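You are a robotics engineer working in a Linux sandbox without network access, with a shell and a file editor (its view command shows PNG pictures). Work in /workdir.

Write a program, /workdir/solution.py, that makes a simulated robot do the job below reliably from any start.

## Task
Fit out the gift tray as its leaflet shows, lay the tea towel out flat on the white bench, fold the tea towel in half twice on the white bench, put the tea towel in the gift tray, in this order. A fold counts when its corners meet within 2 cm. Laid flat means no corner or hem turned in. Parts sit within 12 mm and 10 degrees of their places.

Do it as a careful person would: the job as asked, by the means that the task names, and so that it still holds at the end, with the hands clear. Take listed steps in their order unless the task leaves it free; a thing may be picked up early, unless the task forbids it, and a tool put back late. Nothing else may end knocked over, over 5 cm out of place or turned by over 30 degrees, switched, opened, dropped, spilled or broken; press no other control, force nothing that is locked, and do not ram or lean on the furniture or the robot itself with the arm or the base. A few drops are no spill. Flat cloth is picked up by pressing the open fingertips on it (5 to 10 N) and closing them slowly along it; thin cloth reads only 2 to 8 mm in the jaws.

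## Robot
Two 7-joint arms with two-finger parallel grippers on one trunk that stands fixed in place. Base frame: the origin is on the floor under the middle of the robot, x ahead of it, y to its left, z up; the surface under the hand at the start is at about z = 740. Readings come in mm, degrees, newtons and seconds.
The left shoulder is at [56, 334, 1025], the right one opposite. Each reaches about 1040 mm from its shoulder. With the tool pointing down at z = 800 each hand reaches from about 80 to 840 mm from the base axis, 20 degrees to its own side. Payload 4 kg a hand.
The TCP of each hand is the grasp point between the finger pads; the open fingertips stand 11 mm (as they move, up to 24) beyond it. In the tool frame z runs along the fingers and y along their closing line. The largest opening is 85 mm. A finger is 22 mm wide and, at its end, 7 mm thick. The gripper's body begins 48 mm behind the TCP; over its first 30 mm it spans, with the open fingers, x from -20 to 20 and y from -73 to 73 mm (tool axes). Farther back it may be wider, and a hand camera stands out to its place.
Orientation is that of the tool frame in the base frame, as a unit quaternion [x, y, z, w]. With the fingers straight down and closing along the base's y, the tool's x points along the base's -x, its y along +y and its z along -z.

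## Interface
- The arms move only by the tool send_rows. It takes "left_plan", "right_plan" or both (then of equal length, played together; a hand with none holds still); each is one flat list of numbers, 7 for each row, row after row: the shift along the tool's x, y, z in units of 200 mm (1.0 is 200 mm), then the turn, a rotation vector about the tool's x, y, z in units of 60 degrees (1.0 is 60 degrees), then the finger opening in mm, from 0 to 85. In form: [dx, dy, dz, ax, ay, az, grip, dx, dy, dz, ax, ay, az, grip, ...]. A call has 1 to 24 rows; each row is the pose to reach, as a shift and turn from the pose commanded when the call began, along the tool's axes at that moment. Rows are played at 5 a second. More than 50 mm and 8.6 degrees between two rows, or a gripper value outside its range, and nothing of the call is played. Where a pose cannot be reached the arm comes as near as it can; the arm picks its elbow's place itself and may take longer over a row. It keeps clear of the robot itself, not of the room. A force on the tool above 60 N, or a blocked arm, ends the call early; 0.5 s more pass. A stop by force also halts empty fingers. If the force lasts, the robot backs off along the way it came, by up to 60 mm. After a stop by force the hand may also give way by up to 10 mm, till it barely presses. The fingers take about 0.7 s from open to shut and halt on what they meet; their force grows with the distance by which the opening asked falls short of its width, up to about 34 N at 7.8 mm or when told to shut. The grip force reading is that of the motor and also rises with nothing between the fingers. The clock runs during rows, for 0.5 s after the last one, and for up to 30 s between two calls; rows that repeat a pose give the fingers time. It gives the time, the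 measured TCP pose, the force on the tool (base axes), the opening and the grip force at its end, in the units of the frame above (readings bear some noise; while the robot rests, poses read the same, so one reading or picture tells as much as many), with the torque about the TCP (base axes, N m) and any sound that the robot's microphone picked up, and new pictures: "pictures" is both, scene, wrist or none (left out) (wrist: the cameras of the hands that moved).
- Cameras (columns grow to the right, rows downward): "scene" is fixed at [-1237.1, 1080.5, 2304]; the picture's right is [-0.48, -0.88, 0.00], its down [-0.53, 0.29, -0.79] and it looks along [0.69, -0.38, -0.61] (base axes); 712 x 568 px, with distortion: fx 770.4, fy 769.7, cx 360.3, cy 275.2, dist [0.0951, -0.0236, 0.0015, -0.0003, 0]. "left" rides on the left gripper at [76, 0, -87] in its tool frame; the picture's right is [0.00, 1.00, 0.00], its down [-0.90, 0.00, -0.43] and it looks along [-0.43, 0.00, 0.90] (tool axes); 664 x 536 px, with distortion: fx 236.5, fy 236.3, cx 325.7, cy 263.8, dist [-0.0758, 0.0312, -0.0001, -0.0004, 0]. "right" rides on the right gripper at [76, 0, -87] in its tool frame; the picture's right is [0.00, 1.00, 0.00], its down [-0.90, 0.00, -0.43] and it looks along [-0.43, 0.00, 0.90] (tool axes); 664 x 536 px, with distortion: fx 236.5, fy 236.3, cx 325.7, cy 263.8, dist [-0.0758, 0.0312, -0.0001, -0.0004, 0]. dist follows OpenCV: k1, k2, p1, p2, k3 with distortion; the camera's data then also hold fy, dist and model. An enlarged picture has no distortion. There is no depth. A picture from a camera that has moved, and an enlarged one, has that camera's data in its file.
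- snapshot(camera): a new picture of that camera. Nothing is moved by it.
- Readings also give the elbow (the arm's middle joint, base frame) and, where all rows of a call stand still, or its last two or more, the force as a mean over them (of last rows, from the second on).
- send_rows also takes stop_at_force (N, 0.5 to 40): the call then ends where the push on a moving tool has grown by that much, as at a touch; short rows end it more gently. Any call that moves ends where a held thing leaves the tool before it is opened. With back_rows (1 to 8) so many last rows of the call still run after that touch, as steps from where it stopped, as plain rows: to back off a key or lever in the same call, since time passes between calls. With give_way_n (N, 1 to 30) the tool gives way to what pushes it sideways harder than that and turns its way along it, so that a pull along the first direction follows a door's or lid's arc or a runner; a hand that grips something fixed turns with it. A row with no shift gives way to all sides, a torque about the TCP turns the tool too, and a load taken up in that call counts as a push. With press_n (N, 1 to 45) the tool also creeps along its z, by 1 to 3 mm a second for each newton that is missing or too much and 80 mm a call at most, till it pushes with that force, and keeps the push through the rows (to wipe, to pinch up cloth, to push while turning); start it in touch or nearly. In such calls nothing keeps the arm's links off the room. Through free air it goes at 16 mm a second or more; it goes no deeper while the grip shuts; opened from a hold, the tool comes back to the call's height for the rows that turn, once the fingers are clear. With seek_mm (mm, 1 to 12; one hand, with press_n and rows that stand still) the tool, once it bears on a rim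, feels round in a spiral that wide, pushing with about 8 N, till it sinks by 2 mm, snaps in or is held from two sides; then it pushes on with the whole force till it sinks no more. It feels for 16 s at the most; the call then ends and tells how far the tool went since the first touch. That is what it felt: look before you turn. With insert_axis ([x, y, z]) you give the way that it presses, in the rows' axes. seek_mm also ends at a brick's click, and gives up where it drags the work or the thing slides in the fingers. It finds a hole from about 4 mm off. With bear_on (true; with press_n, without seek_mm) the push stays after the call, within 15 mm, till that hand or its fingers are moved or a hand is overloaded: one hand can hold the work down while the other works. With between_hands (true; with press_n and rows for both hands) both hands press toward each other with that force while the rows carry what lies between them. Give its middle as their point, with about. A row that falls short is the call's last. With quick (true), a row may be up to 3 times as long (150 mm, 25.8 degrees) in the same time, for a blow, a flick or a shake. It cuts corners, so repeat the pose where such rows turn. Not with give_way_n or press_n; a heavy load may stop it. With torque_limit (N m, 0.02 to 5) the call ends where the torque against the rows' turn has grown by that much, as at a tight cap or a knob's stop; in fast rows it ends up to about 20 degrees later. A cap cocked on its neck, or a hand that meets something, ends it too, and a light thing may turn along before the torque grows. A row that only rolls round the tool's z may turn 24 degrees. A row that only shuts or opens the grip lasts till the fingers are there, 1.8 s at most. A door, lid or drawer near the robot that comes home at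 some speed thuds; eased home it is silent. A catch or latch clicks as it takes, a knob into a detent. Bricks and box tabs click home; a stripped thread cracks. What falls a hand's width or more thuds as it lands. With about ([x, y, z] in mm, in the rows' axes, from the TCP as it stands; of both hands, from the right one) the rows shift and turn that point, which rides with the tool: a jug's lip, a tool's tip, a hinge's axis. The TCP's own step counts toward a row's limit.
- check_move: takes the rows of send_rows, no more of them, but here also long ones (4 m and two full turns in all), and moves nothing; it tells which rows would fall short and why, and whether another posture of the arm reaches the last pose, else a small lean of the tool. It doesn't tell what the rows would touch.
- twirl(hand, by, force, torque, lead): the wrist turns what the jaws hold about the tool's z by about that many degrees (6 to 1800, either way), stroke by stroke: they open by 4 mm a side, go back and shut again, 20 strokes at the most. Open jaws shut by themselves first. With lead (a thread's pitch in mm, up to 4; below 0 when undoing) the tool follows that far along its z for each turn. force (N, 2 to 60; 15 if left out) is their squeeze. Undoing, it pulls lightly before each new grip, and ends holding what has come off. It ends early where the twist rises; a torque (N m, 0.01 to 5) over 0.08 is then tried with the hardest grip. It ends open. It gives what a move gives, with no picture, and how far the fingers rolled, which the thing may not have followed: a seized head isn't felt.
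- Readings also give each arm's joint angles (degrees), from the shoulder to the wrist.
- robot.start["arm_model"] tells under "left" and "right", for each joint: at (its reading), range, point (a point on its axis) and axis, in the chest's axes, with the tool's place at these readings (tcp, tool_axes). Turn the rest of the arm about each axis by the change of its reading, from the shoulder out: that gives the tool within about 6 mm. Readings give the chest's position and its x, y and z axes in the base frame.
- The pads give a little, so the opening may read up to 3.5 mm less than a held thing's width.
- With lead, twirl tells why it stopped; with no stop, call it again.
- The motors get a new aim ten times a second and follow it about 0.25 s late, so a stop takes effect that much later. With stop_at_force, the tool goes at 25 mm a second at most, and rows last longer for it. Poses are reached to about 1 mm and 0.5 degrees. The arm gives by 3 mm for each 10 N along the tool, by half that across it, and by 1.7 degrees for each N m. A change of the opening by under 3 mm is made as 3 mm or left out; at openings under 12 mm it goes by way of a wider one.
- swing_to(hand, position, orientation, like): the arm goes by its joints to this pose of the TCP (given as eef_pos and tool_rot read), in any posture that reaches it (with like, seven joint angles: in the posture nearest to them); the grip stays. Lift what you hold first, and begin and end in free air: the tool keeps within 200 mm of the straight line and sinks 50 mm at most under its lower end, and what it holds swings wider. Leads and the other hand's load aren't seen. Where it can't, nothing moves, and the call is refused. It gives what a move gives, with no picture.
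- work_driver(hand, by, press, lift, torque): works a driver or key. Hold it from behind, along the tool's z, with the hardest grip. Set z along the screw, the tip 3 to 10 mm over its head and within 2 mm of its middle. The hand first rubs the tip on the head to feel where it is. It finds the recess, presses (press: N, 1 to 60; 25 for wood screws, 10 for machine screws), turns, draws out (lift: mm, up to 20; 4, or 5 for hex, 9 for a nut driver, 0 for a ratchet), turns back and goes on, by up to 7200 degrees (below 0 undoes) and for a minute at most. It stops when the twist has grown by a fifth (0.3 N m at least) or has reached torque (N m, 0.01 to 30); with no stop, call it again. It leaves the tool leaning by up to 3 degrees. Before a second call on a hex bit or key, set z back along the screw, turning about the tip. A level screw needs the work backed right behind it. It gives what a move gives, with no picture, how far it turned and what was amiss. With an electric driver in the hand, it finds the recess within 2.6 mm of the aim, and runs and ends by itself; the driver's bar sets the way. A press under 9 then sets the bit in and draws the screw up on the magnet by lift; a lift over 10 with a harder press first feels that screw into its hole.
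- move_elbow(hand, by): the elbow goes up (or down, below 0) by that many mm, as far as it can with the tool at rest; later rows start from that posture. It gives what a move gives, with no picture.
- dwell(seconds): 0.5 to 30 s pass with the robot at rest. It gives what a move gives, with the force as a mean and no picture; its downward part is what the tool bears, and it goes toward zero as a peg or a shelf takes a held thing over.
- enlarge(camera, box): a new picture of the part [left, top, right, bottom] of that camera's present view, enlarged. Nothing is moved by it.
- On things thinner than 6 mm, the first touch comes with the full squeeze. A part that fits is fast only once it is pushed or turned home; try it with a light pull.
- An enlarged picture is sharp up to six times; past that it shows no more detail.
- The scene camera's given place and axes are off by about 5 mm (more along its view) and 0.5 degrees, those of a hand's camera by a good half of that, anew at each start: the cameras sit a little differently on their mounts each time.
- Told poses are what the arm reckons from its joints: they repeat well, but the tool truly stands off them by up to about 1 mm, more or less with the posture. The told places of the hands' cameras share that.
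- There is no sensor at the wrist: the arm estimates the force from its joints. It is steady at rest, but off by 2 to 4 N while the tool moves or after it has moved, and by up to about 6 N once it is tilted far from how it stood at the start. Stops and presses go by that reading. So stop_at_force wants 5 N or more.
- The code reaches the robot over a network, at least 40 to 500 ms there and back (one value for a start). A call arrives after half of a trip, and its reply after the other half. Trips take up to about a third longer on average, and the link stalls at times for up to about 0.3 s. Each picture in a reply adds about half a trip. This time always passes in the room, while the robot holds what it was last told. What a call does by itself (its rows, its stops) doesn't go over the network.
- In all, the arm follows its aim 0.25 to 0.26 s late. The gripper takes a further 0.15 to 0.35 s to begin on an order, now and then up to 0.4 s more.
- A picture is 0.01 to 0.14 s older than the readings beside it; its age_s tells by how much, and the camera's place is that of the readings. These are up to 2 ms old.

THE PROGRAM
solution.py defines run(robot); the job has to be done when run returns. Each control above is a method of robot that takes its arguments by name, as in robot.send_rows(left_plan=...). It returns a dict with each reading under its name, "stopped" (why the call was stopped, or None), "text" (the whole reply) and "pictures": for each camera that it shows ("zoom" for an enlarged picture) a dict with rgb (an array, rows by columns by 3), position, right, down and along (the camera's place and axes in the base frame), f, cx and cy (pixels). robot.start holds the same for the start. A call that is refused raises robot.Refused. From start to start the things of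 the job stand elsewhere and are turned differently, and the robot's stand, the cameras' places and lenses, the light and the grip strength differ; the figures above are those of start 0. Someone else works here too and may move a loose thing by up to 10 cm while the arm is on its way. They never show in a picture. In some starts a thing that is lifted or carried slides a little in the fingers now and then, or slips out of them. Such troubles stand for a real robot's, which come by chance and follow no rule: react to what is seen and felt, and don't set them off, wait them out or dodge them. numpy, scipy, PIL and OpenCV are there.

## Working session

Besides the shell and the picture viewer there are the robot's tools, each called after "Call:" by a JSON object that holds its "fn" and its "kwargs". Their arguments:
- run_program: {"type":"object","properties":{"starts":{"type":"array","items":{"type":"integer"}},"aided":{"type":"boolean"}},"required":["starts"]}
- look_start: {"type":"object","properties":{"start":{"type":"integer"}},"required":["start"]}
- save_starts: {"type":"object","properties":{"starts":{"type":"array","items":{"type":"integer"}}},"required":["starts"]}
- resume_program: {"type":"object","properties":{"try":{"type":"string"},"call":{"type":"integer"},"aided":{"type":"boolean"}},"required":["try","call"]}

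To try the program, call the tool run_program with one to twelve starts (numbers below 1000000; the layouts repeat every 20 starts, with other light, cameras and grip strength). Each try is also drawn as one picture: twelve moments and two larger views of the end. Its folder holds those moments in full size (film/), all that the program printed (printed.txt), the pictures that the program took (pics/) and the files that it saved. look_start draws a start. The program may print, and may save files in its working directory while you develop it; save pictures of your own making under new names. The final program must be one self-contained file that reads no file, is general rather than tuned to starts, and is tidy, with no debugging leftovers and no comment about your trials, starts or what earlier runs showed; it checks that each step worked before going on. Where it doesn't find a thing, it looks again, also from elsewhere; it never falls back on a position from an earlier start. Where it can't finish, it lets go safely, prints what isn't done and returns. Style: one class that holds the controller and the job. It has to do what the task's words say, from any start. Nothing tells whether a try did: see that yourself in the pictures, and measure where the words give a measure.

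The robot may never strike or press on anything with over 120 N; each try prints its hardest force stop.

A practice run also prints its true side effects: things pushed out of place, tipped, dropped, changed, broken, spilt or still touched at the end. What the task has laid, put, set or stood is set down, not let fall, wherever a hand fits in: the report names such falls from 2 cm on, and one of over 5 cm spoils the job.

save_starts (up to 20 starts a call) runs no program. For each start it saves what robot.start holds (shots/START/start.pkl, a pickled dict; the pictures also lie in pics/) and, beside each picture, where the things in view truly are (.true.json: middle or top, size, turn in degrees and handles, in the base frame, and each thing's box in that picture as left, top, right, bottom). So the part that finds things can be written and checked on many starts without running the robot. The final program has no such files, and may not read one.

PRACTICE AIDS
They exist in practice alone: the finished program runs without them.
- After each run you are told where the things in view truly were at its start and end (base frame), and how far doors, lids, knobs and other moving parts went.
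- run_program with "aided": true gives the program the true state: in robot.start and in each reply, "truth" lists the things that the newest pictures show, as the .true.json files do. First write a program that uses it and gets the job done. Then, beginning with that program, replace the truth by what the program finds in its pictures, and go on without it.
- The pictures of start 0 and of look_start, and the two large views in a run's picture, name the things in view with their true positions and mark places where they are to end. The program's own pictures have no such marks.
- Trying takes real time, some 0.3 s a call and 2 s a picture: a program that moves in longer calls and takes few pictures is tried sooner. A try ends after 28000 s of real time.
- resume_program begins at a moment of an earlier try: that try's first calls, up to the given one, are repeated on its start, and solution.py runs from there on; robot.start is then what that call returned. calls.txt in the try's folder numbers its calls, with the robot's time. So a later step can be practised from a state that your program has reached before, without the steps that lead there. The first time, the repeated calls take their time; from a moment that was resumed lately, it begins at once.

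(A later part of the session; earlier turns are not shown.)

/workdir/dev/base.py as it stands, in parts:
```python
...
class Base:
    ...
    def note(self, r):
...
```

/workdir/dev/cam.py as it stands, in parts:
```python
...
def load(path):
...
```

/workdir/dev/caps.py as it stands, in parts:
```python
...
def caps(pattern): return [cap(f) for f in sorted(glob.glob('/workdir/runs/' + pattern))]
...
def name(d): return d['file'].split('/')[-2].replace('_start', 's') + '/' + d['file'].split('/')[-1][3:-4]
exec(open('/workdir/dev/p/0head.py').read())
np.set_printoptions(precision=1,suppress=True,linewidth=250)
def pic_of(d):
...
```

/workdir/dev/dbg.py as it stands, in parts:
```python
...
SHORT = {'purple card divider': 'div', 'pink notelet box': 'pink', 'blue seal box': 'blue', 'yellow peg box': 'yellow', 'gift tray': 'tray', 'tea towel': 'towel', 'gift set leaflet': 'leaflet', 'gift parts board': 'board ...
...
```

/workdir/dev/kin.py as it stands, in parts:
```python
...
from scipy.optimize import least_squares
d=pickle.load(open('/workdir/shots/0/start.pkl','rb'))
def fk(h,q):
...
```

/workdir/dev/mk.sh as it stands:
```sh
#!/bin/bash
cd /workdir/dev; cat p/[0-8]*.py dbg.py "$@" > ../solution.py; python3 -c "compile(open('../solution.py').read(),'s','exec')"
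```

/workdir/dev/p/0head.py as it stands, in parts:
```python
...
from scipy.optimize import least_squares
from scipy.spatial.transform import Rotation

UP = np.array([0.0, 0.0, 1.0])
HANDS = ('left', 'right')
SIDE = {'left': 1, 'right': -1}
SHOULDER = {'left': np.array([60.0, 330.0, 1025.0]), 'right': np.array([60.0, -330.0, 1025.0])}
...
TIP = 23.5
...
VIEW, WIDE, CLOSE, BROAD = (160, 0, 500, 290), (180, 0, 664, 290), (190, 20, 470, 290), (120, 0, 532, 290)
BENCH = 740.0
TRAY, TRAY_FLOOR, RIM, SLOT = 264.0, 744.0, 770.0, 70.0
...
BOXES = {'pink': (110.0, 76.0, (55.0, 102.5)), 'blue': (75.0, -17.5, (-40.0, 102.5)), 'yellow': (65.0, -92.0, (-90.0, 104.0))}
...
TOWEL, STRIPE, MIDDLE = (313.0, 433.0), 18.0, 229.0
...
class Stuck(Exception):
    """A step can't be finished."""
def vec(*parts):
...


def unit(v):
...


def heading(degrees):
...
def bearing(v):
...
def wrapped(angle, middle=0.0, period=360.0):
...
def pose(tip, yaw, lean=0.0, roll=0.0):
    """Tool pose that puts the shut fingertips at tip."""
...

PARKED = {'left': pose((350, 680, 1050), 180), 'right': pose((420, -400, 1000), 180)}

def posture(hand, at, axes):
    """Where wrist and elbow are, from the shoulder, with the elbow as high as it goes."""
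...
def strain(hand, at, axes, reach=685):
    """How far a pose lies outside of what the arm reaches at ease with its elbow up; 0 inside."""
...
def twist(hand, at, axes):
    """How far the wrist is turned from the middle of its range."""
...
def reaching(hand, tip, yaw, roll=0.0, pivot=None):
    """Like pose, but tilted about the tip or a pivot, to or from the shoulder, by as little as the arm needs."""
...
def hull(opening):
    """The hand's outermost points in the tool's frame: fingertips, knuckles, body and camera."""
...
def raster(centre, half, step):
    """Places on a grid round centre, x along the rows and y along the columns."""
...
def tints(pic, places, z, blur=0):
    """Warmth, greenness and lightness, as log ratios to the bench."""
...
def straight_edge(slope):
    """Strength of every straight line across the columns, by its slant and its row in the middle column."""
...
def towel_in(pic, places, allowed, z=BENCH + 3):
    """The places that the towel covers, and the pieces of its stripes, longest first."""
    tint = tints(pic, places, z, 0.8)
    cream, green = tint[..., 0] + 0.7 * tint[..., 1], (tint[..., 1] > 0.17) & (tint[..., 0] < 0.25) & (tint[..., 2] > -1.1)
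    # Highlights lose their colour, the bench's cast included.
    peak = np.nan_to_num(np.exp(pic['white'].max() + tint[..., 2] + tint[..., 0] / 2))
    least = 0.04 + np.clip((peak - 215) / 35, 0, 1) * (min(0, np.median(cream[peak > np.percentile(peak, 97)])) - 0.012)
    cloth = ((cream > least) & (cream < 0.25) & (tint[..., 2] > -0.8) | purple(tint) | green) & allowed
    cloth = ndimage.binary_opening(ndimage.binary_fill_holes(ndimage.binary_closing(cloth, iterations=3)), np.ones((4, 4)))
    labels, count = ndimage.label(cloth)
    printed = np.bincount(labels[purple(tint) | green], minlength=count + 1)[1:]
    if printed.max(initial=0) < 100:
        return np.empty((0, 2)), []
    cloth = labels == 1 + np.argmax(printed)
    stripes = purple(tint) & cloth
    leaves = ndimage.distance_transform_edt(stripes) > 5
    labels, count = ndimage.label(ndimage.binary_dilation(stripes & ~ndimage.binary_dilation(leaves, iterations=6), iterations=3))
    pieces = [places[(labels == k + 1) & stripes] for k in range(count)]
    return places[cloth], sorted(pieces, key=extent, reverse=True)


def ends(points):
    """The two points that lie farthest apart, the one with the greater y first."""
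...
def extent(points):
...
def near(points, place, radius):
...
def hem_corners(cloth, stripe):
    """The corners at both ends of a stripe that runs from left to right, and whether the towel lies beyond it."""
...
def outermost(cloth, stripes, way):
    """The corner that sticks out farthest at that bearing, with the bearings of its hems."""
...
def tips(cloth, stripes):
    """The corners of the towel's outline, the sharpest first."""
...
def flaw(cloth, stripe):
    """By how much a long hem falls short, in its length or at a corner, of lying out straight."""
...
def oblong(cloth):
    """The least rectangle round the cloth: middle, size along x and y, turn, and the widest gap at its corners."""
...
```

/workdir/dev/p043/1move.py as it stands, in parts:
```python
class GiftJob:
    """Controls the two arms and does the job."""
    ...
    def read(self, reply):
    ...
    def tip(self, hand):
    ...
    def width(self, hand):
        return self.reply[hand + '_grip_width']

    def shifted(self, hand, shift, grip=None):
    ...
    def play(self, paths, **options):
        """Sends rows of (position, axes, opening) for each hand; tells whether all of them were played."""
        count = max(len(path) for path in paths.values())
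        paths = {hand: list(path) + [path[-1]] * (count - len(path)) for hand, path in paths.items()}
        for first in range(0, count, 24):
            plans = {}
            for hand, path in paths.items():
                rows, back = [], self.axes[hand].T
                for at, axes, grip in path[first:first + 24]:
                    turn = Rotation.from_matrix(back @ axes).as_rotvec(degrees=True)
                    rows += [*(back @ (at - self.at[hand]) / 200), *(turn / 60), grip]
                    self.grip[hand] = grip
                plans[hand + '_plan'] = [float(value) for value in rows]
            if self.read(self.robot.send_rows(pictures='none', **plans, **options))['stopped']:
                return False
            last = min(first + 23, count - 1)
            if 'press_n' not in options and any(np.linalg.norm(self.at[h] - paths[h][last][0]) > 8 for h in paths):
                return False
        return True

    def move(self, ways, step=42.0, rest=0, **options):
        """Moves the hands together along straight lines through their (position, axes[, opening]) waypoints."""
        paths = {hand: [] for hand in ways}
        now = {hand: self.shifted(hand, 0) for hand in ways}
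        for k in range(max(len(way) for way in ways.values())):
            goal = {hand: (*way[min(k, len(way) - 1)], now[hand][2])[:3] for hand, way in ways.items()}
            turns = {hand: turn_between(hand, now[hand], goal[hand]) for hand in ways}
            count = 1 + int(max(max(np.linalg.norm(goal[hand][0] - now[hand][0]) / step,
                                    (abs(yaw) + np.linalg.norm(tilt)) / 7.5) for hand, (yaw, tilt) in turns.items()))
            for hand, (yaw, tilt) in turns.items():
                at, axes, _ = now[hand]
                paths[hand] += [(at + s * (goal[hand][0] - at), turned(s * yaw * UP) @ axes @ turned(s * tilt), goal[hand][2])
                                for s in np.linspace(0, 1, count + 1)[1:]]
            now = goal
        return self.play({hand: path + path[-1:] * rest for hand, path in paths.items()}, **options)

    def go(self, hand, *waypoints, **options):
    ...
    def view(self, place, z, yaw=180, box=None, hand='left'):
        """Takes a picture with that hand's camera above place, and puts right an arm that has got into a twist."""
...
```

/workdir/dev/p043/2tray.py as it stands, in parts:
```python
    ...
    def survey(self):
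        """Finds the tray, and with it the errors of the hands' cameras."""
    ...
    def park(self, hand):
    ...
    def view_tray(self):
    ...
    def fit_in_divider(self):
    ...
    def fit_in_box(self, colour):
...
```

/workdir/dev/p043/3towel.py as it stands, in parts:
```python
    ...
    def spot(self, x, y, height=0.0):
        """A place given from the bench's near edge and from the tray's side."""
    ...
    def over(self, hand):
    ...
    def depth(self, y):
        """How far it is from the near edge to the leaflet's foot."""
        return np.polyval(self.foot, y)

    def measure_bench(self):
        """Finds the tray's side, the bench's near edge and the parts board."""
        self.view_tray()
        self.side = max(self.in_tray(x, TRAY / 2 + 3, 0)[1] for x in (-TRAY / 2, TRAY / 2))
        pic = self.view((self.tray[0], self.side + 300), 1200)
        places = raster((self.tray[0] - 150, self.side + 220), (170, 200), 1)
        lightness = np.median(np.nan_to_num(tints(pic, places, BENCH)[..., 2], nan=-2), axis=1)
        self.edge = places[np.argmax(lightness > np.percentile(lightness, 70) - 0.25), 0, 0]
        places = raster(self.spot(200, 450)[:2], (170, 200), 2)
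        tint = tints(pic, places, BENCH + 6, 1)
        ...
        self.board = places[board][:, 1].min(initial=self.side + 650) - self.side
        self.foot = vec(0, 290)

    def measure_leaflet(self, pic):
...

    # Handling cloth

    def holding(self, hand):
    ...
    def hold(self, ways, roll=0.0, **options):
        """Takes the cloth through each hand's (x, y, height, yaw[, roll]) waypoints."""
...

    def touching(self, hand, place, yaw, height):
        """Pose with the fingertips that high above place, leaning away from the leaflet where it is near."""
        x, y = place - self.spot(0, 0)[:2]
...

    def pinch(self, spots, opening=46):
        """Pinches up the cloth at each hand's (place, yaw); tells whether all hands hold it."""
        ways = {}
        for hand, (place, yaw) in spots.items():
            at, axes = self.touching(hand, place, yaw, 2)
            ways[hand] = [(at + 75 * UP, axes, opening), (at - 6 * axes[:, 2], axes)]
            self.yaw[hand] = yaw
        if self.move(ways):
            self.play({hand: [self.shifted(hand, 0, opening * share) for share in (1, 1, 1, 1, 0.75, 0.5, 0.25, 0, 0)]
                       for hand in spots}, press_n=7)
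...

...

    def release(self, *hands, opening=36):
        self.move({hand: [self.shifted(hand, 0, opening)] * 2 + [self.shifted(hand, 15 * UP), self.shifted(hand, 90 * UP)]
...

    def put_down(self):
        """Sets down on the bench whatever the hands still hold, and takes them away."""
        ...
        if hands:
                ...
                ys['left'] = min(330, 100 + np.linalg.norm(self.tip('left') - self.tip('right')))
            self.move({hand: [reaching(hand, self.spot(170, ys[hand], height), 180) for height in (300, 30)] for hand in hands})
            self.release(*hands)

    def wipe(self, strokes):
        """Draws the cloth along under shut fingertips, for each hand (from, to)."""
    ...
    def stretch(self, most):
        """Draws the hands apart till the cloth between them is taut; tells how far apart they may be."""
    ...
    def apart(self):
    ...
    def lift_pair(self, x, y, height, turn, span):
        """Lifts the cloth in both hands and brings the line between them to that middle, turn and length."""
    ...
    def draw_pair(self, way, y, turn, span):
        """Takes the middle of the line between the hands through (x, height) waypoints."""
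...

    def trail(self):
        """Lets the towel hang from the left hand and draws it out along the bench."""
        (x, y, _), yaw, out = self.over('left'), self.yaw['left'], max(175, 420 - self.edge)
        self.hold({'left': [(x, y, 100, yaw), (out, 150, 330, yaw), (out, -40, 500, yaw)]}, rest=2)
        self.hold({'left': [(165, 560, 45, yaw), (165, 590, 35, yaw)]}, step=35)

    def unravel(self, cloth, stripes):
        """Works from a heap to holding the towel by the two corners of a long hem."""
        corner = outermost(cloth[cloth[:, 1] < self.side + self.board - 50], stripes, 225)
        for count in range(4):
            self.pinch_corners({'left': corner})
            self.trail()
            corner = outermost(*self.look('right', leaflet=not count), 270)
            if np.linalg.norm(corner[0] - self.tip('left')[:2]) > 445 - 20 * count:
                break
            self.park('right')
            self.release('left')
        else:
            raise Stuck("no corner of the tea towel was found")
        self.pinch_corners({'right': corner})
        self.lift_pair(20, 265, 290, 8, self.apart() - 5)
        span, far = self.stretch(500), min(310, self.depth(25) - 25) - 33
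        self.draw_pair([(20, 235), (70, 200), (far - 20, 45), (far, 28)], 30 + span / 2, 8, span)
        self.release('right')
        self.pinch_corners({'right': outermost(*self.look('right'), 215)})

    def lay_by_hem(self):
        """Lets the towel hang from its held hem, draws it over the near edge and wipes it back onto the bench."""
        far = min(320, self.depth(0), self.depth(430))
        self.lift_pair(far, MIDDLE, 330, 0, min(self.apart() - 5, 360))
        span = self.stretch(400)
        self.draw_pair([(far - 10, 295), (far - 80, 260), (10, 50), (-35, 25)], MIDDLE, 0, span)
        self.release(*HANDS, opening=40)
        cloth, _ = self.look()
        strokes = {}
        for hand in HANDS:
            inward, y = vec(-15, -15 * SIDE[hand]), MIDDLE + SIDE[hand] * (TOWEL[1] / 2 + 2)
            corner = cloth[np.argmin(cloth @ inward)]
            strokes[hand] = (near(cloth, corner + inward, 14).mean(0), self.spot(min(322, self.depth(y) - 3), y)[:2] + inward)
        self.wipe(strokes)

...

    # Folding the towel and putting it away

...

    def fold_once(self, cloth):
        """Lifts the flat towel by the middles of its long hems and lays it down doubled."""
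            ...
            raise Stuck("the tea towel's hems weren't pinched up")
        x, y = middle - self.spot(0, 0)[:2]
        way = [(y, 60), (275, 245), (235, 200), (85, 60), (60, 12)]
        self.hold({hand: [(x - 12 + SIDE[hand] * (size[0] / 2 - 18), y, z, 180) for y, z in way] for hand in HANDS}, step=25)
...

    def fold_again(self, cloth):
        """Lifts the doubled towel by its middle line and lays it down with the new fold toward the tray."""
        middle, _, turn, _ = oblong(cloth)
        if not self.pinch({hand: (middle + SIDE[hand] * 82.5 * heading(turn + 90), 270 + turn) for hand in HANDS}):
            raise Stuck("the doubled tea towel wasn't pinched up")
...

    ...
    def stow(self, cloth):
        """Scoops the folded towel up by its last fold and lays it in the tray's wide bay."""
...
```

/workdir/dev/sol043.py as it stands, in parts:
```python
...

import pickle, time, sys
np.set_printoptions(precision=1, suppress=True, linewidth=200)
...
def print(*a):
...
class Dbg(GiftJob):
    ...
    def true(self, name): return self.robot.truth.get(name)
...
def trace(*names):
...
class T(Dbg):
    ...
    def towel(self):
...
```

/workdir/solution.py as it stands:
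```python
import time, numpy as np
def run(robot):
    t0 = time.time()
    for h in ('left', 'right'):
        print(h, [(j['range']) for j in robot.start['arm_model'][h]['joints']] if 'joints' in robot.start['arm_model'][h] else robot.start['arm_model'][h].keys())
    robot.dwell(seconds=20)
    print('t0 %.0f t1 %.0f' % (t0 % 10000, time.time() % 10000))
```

View /workdir/v/m.png

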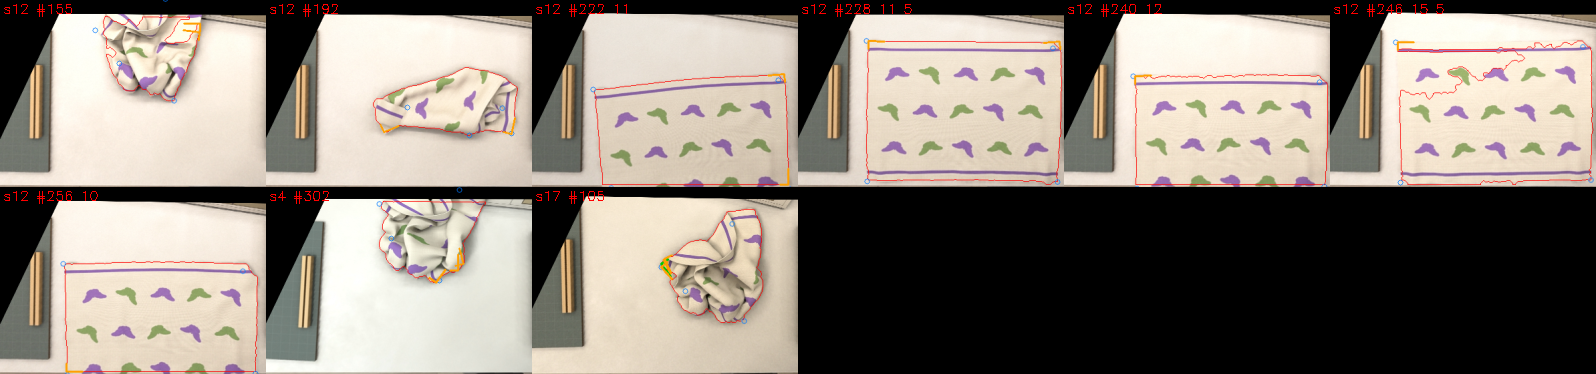

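```bash
cd /workdir/dev; sed -i 's/min(0, np.median(cream\[peak > np.percentile(peak, 97)\])) - 0.012/min(0, np.percentile(cream[peak > np.percentile(peak, 94)], 25)) - 0.012/' p/0head.py
python3 - <<'E'
s=open('p/1move.py').read()
s=s.replace("""        \"\"\"Moves the hands together along straight lines through their (position, axes[, opening]) waypoints.\"\"\"
""","""        \"\"\"Moves the hands together along straight lines through their (position, axes[, opening]) waypoints.\"\"\"
        highest = SHOULDER['right'][2] + posture('right', self.at['right'], self.axes['right'])[1][2]
        if 'right' in ways and self.reply['right_elbow'][2] < highest - 45:
            self.read(self.robot.move_elbow(hand='right', by=float(highest - self.reply['right_elbow'][2])))
""")
s=s.replace("np.linalg.norm(self.at[h] - paths[h][last][0]) > 8 for h in paths","np.linalg.norm(self.at[h] - paths[h][last][0]) > 12 for h in paths")
open('p/1move.py','w').write(s)
s=open('p/0head.py').read()
s=s.replace("'right': pose((420, -400, 1000), 180)","'right': pose((420, -340, 1000), 180)")
open('p/0head.py','w').write(s)

s=open('p/3towel.py').read()
s=s.replace("return np.polyval(self.foot, y)","return np.polyval(self.foot, np.clip(y, 20, 370))")
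old=s[s.index("        self.foot = vec(0, 290)\n"):s.index("    # Handling cloth")]
new='''        self.foot = vec(0, 400)

    def measure_leaflet(self, pic, cloth):
        """Finds the line where the leaflet meets the bench, beside what the towel hides of it."""
        places = raster(self.spot(330, 190)[:2], (130, 200), 2)
        groove = ndimage.gaussian_filter1d(tints(pic, places, BENCH)[..., 2], 1.0, axis=0, order=2)
        hidden = cKDTree(cloth).query(places, distance_upper_bound=10)[0] < 10
        slants, lines = straight_edge(np.where(hidden, 0.1, np.nan_to_num(groove).clip(0, 0.012) / 0.012))
        best = np.argmax(lines.max(1))
        row = np.argmax(lines[best] > 0.7 * lines.max())
        if lines.max() > 0.35:
            self.foot = vec(slants[best], 200 + 2 * row - 190 * slants[best])

    def look(self, hand='left', leaflet=False):
        """Looks down on the bench for the towel: the places that it covers and its stripes."""
        if hand == 'left':
            self.park('right')
        for x, y, z in ((235, 225, 1180), (200, 150, 1200)):
            pic = self.view(self.spot(x, y - 70 * (hand == 'right'))[:2], z - 40 * (hand == 'right'), 180, BROAD, hand)
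            places = raster(self.spot(210, 300)[:2], (210, 297), 1.5)
            for again in (True, False)[not leaflet:]:
                cloth, stripes = towel_in(pic, places, places[..., 0] < self.edge + self.depth(places[..., 1] - self.side) + 4)
                if again and len(cloth):
                    self.measure_leaflet(pic, cloth)
            if len(cloth):
                return cloth, stripes
        raise Stuck("the tea towel isn't on the bench")

    def clear(self, at, axes, opening):
        """Whether the hand has its fingertips over the bench and keeps off the tray, the leaflet and the parts board."""
        x, y, z = (at + hull(opening) @ axes.T - self.spot(0, 0)).T
        tray = (y < 0) & (np.abs(x + self.edge - self.tray[0]) < TRAY / 2 + 12)
        tops = np.max([50 * tray, 2 * (x - self.depth(y)), 10 * (y > self.board - 2), 28 * (y > self.board + 25)], axis=0)
        return x[:4].min() > -6 and not np.any((tops > 0) & (z < tops))

'''
s=s.replace(old,new)
old=s[s.index("    def touching("):s.index("    def release(")]
new='''    def touching(self, hand, place, yaws, opening=46):
        """Pose with both open fingertips just over place, leaning as little as arm and room allow; None if there is none."""
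        for yaw in yaws:
            for lean in sorted(range(-34, 35, 2), key=abs):
                at, axes = pose(vec(place, BENCH + 2 + 11 * abs(heading(lean)[1])), yaw, lean)
                if strain(hand, at, axes, 704) < 2 and abs(twist(hand, at, axes)) < 135 and self.clear(at, axes, opening):
                    return at, axes, opening

    def at_corner(self, hand, corner, inset=36, opening=46):
        """Pose for pinching up a corner with the fingers closing along one of its hems, or None."""
        point, *hems = corner
        for closing, ridge in (hems, hems[::-1]):
            yaw = wrapped(ridge, 180 + bearing(point - SHOULDER[hand][:2]), 180)
            touch = self.touching(hand, point + inset * heading(closing) + STRIPE * heading(ridge), (yaw, yaw + 180), opening)
            if touch:
                return touch

    def pinch(self, poses):
        """Pinches up the cloth under each hand's pose; tells whether all hands hold it."""
        if not all(poses.values()):
            raise Stuck("the tea towel lies out of reach")
        if self.move({hand: [(at + 75 * UP, axes, opening), (at - 6 * axes[:, 2], axes)] for hand, (at, axes, opening) in poses.items()}):
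            self.play({hand: [self.shifted(hand, 0, poses[hand][2] * share) for share in (1, 1, 1, 1, 0.75, 0.5, 0.25, 0, 0)]
                       for hand in poses}, press_n=7)
        self.yaw.update({hand: bearing(self.axes[hand][:, 1]) - 90 for hand in poses})
        return all(map(self.holding, poses))

    def pinch_corners(self, corners):
        for inset, opening in ((36, 46), (44, 58)):
            if self.pinch({hand: self.at_corner(hand, corner, inset, opening) for hand, corner in corners.items()}):
                return
            corners = {hand: corner for hand, corner in corners.items() if not self.holding(hand)}
            self.release(*corners)
        raise Stuck("a corner of the tea towel wasn't pinched up")

    def pinch_any(self, cloth, corners):
        """Pinches up with the left hand the first of the corners that it can get at, or else any part of the towel."""
        inner = cloth[np.argsort(np.linalg.norm(cloth - self.spot(165, MIDDLE)[:2], axis=1))[::300]]
        corners = corners + [(point - (STRIPE, 30), 90, 0) for point in inner]
        self.pinch_corners({'left': next((corner for corner in corners if self.at_corner('left', corner)), corners[0])})

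'''
s=s.replace(old,new)
s=s.replace("for height in (300, 30)] for hand in hands})","for height in (380, 30)] for hand in hands})")
old=s[s.index("        ways = {}\n        for hand, (start, end) in strokes.items():"):s.index("        if self.move(ways):\n            count = 2")]
new='''        ways = {}
        for hand, (start, end) in strokes.items():
            at, axes = reaching(hand, vec(start, BENCH + 10), 180)
            ways[hand] = [(at + 55 * UP, axes, 0), (at, axes)]
'''
s=s.replace(old,new)
old=s[s.index("    def trail("):s.index("    # Folding the towel")]
new='''    def trail(self):
        """Lets the towel hang free from the left hand and draws it out along the bench."""
        (x, y, _), yaw, out = self.over('left'), self.yaw['left'], max(175, 420 - self.edge)
        self.hold({'left': [(x, y, 100, yaw), (out, 150, 380, yaw), (out, 10, 565, yaw)]}, rest=2)
        self.hold({'left': [(out, 40, 520, yaw), (out, 190, 425, yaw), (165, 550, 55, yaw), (165, 590, 35, yaw)]}, step=35)

    def lay_by_diagonal(self, cloth, stripes):
        """Works from a heap to the towel doubled along a diagonal, with the left hand still on one end of it."""
        corners = tips(cloth, stripes)
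        for count in range(4):
            self.pinch_any(cloth, corners)
            self.trail()
            cloth, stripes = self.look('right', leaflet=True)
            corners = [outermost(cloth, stripes, 270)] + tips(cloth, stripes)
            if np.linalg.norm(corners[0][0] - self.tip('left')[:2]) > 430 - 15 * count and self.at_corner('right', corners[0]):
                break
            self.park('right')
            self.release('left')
        else:
            raise Stuck("no corner of the tea towel was found")
        self.pinch_corners({'right': corners[0]})
        self.lift_pair(20, 265, 290, 8, self.apart() - 5)
        span, far = self.stretch(500), min(310, self.depth(25) - 25) - 33
        self.draw_pair([(20, 235), (70, 200), (far - 20, 45), (far, 28)], 30 + span / 2, 8, span)
        self.release('right')

    def take_top_hem(self):
        """If the uppermost long hem leads to the left hand, takes its other end with the right; else lets go."""
        cloth, stripes = self.look('right')
        if stripes and extent(stripes[0]) > 220:
            left, right = ends(stripes[0])
            corner = hem_corners(cloth, stripes[0])[0]['right']
            aside = (self.tip('left')[:2] - right) @ heading(bearing(left - right) + 90)
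            if abs(aside) < 50 and left[1] > self.side + 380 and self.at_corner('right', corner):
                self.pinch_corners({'right': corner})
                return True
        self.release('left')
        return False

    def lay_by_hem(self, way):
        """Lets the towel hang from its held hem and lays it down, away from the robot (way 1) or toward it (-1)."""
        room = min(self.depth(0), self.depth(TOWEL[1]))
        middle = min(room - 6, 322) - TOWEL[0] / 2
        end = middle + way * (TOWEL[0] / 2 - STRIPE)
        start = min(end - way * 320, room - 3)
        self.lift_pair(max(start, 90), MIDDLE, 345, 0, min(self.apart() - 5, 345))
        span = self.stretch(400)
        self.draw_pair([(start, 330), (start + way * 22, 297), (start + way * 70, 263), (end - way * 22, 42), (end, 14)], MIDDLE, 0, span)
        poses = {hand: self.touching(hand, self.tip(hand)[:2], [self.yaw[hand]], 40) for hand in HANDS}
        if self.variant and all(poses.values()) and self.move({hand: [(at - 4 * axes[:, 2], axes)] for hand, (at, axes, _) in poses.items()}):
            self.play({hand: [self.shifted(hand, vec(0, SIDE[hand] * opening / 7, 0), opening) for opening in (0, 0, 0, 20, 40, 40)]
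                       for hand in HANDS}, press_n=4)
        self.release(*HANDS, opening=40)

    def spread(self):
        """Lays the towel out flat; gives the ends of its stripes."""
        best = np.inf
        for count in range(12):
            cloth, stripes = self.look(leaflet=not count)
            hems = sorted((stripe for stripe in stripes[:2] if extent(stripe) > 280), key=lambda stripe: flaw(cloth, stripe))
            if len(hems) == 2 and flaw(cloth, hems[1]) < 10 and self.lies_square(hems):
                return hems
            try:
                for hem in hems:
                    corners, beyond = hem_corners(cloth, hem)
                    if flaw(cloth, hem) < max(25, best - 15) and all(self.at_corner(hand, corners[hand]) for hand in HANDS):
                        best = flaw(cloth, hem)
                        self.pinch_corners(corners)
                        self.lay_by_hem(-1 if beyond else 1)
                        break
                else:
                    best = np.inf
                    self.lay_by_diagonal(cloth, stripes)
                    if self.take_top_hem():
                        self.lay_by_hem(-1)
            except Stuck as trouble:
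                self.note(trouble)
                self.put_down()
        raise Stuck("the tea towel isn't laid flat")

    def lies_square(self, hems):
        """Whether the two stripes lie as they do on a flat towel, along the bench."""
        (a, b), (c, d) = map(ends, hems)
        widths = np.linalg.norm([a - c, b - d], axis=1)
        skew = np.linalg.norm(a - d) - np.linalg.norm(b - c)
        return widths.min() > TOWEL[0] - 2 * STRIPE - 11 and abs(skew) < 16 and abs(bearing(a - b) - 90) < 10

'''
s=s.replace(old,new)
old=s[s.index("    def fold_once("):s.index("        x, y = middle - self.spot(0, 0)[:2]\n        way = [(y, 60)")]
new='''    def fold_once(self, hems):
        """Lifts the flat towel by the middles of its long hems and lays it down doubled."""
        points = np.array([ends(hem) for hem in sorted(hems, key=lambda hem: -hem[:, 0].mean())])
        middles, turn = points.mean(1), bearing((points[:, 0] - points[:, 1]).sum(0)) - 90
        x, y = middles[1] - SHOULDER['right'][:2]
        beyond = y - np.sqrt(695 ** 2 - x ** 2)
        if beyond > 0:
            starts = {hand: middle - SIDE[hand] * 20 * heading(turn) - (0, 90) for hand, middle in zip(HANDS, middles)}
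            self.wipe({hand: (start, start - (0, beyond + 5)) for hand, start in starts.items()})
            hems = sorted(self.look()[1][:2], key=lambda hem: -hem[:, 0].mean())
            if len(hems) < 2 or min(map(extent, hems)) < 260:
                raise Stuck("the tea towel was rumpled")
            lefts = [ends(hem)[0] for hem in hems]
            ways = [unit(near(hem, left, 230).mean(0) - near(hem, left, 20).mean(0)) for hem, left in zip(hems, lefts)]
            middles, turn = np.array(lefts) + np.array(ways) * (TOWEL[1] - 2) / 2, bearing(sum(ways)) + 90
        if not self.pinch({hand: self.touching(hand, middle, [180 + turn]) for hand, middle in zip(HANDS, middles)}):
            raise Stuck("the tea towel's hems weren't pinched up")
        middle, size = middles.mean(0), [np.linalg.norm(middles[0] - middles[1]) + 2 * STRIPE]
'''
s=s.replace(old,new)
s=s.replace("self.pinch({hand: (middle + SIDE[hand] * 82.5 * heading(turn + 90), 270 + turn) for hand in HANDS})","self.pinch({hand: self.touching(hand, middle + SIDE[hand] * 82.5 * heading(turn + 90), [270 + turn]) for hand in HANDS})")
open('p/3towel.py','w').write(s)
s=open('p/0head.py').read()
s=s.replace("from scipy.spatial.transform","from scipy.spatial import cKDTree\nfrom scipy.spatial.transform")
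open('p/0head.py','w').write(s)
E
cat > t20.py <<'E'
from caps import *
src=''.join(open(f).read() for f in sorted(glob.glob('p/[0-8]*.py'))); exec(src)
for f in sorted(glob.glob('/workdir/runs/043_start*/')):
    D=caps(f[14:]+'cap*look*'); d=D[0]
    j=GiftJob.__new__(GiftJob); vars(j).update(d['job']); j.foot=vec(0,400); q=pic_of(d)
    P=raster(j.spot(210,300)[:2],(210,297),1.5); cl,st=towel_in(q,P,P[...,0]<j.edge+404); j.measure_leaflet(q,cl)
    print(f[18:],j.foot*(100,1),D[2]['job']['foot']*(100,1))
E
python3 t20.py
```

```text
start0/ [  0. 400.] [  0. 380.]
start1/ [  0. 400.] [ 20. 344.]
start12/ [ 14.  359.4] [ 14.  359.4]
start15/ [ 18.  269.8] [ 17.  271.7]
start17/ [  0. 400.] [  0. 380.]
start2/ [ -2.  381.8] [ -2.  381.8]
start3/ [  0. 400.] [ 13.  371.3]
start4/ [  0. 400.] [  8.  380.8]
start5/ [  0. 400.] [  0. 380.]
start6/ [  0. 400.] [-28.  441.2]
start8/ [ -5.  363.5] [ -5.  365.5]
start9/ [ 14.  345.4] [ 14.  345.4]
```

```bash
cd /workdir/dev; sed -i 's/self.foot = vec(0, 400)/self.foot = vec(0, 365)/' p/3towel.py
cat > f4.py <<'E'
T0, LIMIT = time.time(), 2700
trace('survey', 'take', 'divider_seated', 'fit_in_box', 'take_top_hem')
def pairs(c): return [int(np.linalg.norm(c[i] - c[j])) for i, j in ((0, 1), (3, 2), (0, 3), (1, 2), (0, 2), (1, 3))]
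def ints(a): return str(np.array(a).astype(int).tolist()).replace(' ', '')
class T(Dbg):
    variant = 0
    def note(self, e): print('#%d !! %s' % (self.robot.calls, e))
    def tc(self): return np.array(self.true('tea towel')['own_corners']) - self.spot(0, 0)
    def look(self, hand='left', leaflet=False):
        foot = self.foot; cloth, stripes = super().look(hand, leaflet); m, s, a, g = oblong(cloth); t = self.true('tea towel'); c = self.tc()
        if np.abs(foot - self.foot).max() > 6: print('    foot', self.foot * (100, 1))
        if hand == 'right': print('#%d t%d lookR' % (self.robot.calls, self.robot.t), int(np.linalg.norm(cloth - self.tip('left')[:2], axis=1).max()))
        else: print('#%d t%d look' % (self.robot.calls, self.robot.t), ints(s), 'a%.0f' % a, ['%d/%d' % (extent(p), flaw(cloth, p)) for p in stripes[:2] if extent(p) > 100],
              '|', t['lies_open'], ints(c), ints(pairs(c)) if t['lies_open'] < 0.8 else '')
        return cloth, stripes
    def pinch(self, poses):
        c = self.tc()[:, :2]; say = []
        for h, q in poses.items():
            if not q: say += [h[0], 'None']; continue
            p = (q[0] + TIP * q[1][:, 2] - self.spot(0, 0))[:2]; d = np.linalg.norm(c - p, axis=1)
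            say += [h[0], ints(p), 'y%d l%d c%d:%d' % ((bearing(q[1][:, 1]) - 90) % 360, np.degrees(np.arccos(min(1, -q[1][2, 2]))), d.argmin(), d.min())]
        try: return super().pinch(poses)
        finally: print('#%d   pinch' % self.robot.calls, *say, 'w', [self.width(h) for h in poses])
    def stretch(self, b):
        a = self.apart(); r = super().stretch(b); print('      stretch %d -> %d' % (a, r), *(() if b > 450 else ('LAY x%d' % self.over('left')[0],))); return r
    def towel(self):
        self.measure_bench(); print('bench', self.edge, self.side, self.board, 'variant', self.variant)
        for _ in range(4):
            hems = self.spread(); print('FLAT')
            try:
                cloth = self.fold_once(hems); print('FOLD1')
                cloth = self.fold_again(cloth); print('FOLD2')
                self.stow(cloth); self.park('right'); self.view_tray(); print('STOWED', pairs(self.tc()), ints(self.tc() + self.spot(0, 0) - vec(self.tray, 744)))
                return
            except Stuck as e:
                self.note(e); self.put_down()
def run(robot):
    j = T(robot)
    j.variant = int(robot.start['left_joint angles'][0] * 10 + robot.start['right_joint angles'][1] * 10) % 2
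    try:
        j.survey()
        j.fit_in_divider()
        for c in BOXES: j.fit_in_box(c)
    except Stuck as e: print('STUCK', e)
    tr = j.true('gift tray')
    print('END t', j.robot.t, tr['yaw'], *[(SHORT[n], ints(np.array(j.true(n)['centre']) - tr['centre']), j.true(n)['tilt']) for n in list(SHORT)[:4]])
    try: j.towel()
    except Stuck as e: print('STUCK', e)
    except SystemExit: pass
E
cat > sim.py <<'E'
"""Dry run: ideal robot that just follows rows, to catch exceptions and unreachable poses."""
import sys,pickle,numpy as np
from caps import *
src=open('/workdir/solution.py').read(); G={}; exec(src[:src.index('import pickle, time, sys')],G)
J=G['GiftJob']
class R:
    Refused=Exception
    start=pickle.load(open('/workdir/shots/0/start.pkl','rb'))
class D(J):
    worst=[]; variant=1
    def play(s,paths,**o):
        for h,p in paths.items():
            for a in p:
                v=G['strain'](h,a[0],a[1],704); tw=G['twist'](h,a[0],a[1])
                if v>12 or abs(tw)>150: s.worst.append((sys._getframe(3).f_code.co_name+'/'+sys._getframe(2).f_code.co_name,h[0],int(v),int(tw),a[0].astype(int).tolist()))
            s.at[h],s.axes[h],s.grip[h]=p[-1]; s.reply[h+'_grip_width']=max(p[-1][2],2)
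        s.reply['right_elbow']=[0,0,2000]
        return True
    def swing(s,h,at,axes): s.at[h],s.axes[h]=at,axes
    def picture(s,h,box=None): return None
    def look(s,hand='left',leaflet=False):
        if hand=='left': s.park('right')
        s.view(s.spot(235,225-70*(hand=='right'))[:2],1180-40*(hand=='right'),180,None,hand); return s.q.pop(0)
    def pinch(s,poses):
        s.worst.append(('pinch%d'%len(s.worst),'',0,' '.join('%s y%d l%d'%(h[0],(bearing(q[1][:,1])-90)%360,np.degrees(np.arccos(min(1,-q[1][2,2])))) if q else h[0]+' NONE' for h,q in poses.items()))); return super().pinch(poses)
def rect(j,c,size,a=0):
    g=raster((0,0),np.array(size)/2,2).reshape(-1,2); return j.spot(*c)[:2]+g[:,:1]*heading(a)+g[:,1:]*heading(a+90)
def flat(j,c,a=0,l=433): return rect(j,c,(313,l),a),[rect(j,np.array(c)+k*138.5*heading(a),(6,l),a) for k in (-1,1)]
for tx,ty,depth in ((380,-130,340),(380,20,370),(430,-130,318),(430,-30,340),(480,-80,400),(480,20,345)):
    j=D(R()); j.worst=[]; j.tray=vec(tx,ty); j.edge,j.side,j.board,j.foot=tx-199,ty+135,470,vec(0,depth); j.reply['right_elbow']=[0,0,2000]
    j.reply['left_joint angles']=j.reply['right_joint angles']=[0,20,0,0,0,0,0]
    for h in HANDS: j.swing(h,*G['PARKED'][h])
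    try:
        j.q=[(rect(j,(165,420),(100,100),45),[]),(rect(j,(165,200),(100,100),45),[]),(rect(j,(250,320),(200,340),-15),[rect(j,(155,320),(6,340),-15)])]
        j.lay_by_diagonal(rect(j,(200,260),(150,150)),[]); print(j.take_top_hem(),end=' '); j.lay_by_hem(-1)
        for k in (1,0):
            cl,st=flat(j,(min(165,depth-162),229)); c,beyond=hem_corners(cl,st[k]); j.pinch_corners(c); j.lay_by_hem(-1 if beyond else 1)
        j.q=[flat(j,(165,210),0,380)]*(ty==20 or (tx,ty)==(480,-30))+[(rect(j,(153,156),(313,216)),[]),(rect(j,(199,190),(216,156)),[])]
        c=j.fold_once(st); c=j.fold_again(c); j.stow(c)
    except G['Stuck'] as e: print('STUCK',e)
    W={}
    for w in j.worst: W[w[:2]]=max(W.get(w[:2],w),w,key=lambda w:w[2])
    print(tx,ty,depth,' | '.join(w[3] for w in W.values() if not w[1]),*[w for w in W.values() if w[1]],sep='\n    ')
E
./mk.sh f4.py && time python3 sim.py
```

```text
True 380
    -130
    340
    l y180 l0 | l y135 l0 | r y315 l0 | r y165 l0 | l y180 l6 r y180 l6 | l y180 l21 r y180 l0 | l y179 l6 r y179 l0 | l y270 l0 r y270 l0
    ('trail/hold', 'l', 13, 2, [395, 315, 1065])
    ('park/go', 'r', 12, -29, [326, -176, 981])
True 380
    20
    370
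    l y180 l0 | l y135 l0 | r y315 l8 | r y255 l0 | l y180 l0 r y180 l0 | l y180 l1 r y180 l0 | l y180 l0 r y180 l0 | l y270 l0 r y270 l0
    ('trail/hold', 'l', 16, 25, [413, 168, 1327])
True 430
    -130
    318
    l y180 l0 | l y135 l0 | r y315 l0 | r y165 l0 | l y180 l9 r y180 l9 | l y180 l14 r y180 l0 | l y179 l10 r y179 l0 | l y270 l0 r y270 l0
True 430
    -30
    340
    l y180 l0 | l y135 l0 | r y315 l0 | r y165 l0 | l y180 l6 r y180 l6 | l y180 l3 r y180 l0 | l y179 l6 r y179 l0 | l y270 l0 r y270 l0
True 480
    -80
    400
    l y180 l0 | l y135 l0 | r y315 l0 | r y165 l0 | l y180 l0 r y180 l0 | l y180 l0 r y180 l0 | l y179 l0 r y179 l0 | l y270 l0 r y270 l0
True 480
    20
    345
    l y180 l0 | l y135 l0 | r y225 l9 | r y255 l8 | l y180 l3 r y180 l12 | l y180 l0 r y180 l0 | l y180 l6 r y180 l6 | l y270 l0 r y270 l0
real	0m1.367s
user	0m1.545s
sys	0m0.028s
```

```bash
cd /workdir; ls; ls dev dev/p; wc -l dev/p/*.py dev/dbg.py dev/f4.py; ls runs | tail -20
```

```text
dev
pics
runs
shots
solution.py
start0
v
dev:
base.py
cam.py
caps.py
dbg.py
e1.py
e10.py
e11.py
e12.py
e13.py
e14.py
e15.py
e16.py
e17.py
e18.py
e19.py
e2.py
e20.py
e21.py
e3.py
e4.py
e5.py
e6.py
e7.py
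e8.py
e9.py
f1.py
f2.py
f3.py
f4.py
f5.py
job.py
kin.py
last.sh
lk.py
lk0.py
mk.sh
mont.py
orth.py
p
p043
sim.py
sol043.py
t1.py
t10.py
t11.py
t12.py
t13.py
t14.py
t15.py
t16.py
t17.py
t18.py
t19.py
t2.py
t20.py
t3.py
t4.py
t5.py
t6.py
t7.py
t8.py
t9.py
vis.py

dev/p:
0head.py
1move.py
2tray.py
3towel.py
  424 dev/p/0head.py
  108 dev/p/1move.py
  196 dev/p/2tray.py
  335 dev/p/3towel.py
   78 dev/dbg.py
   49 dev/f4.py
 1190 total
040_start12
040_start16
040_start3
040_start5
041_start3
042_start3
043_start0
043_start1
043_start12
043_start15
043_start17
043_start2
043_start3
043_start4
043_start5
043_start6
043_start8
043_start9
044_start0
045_start1
```

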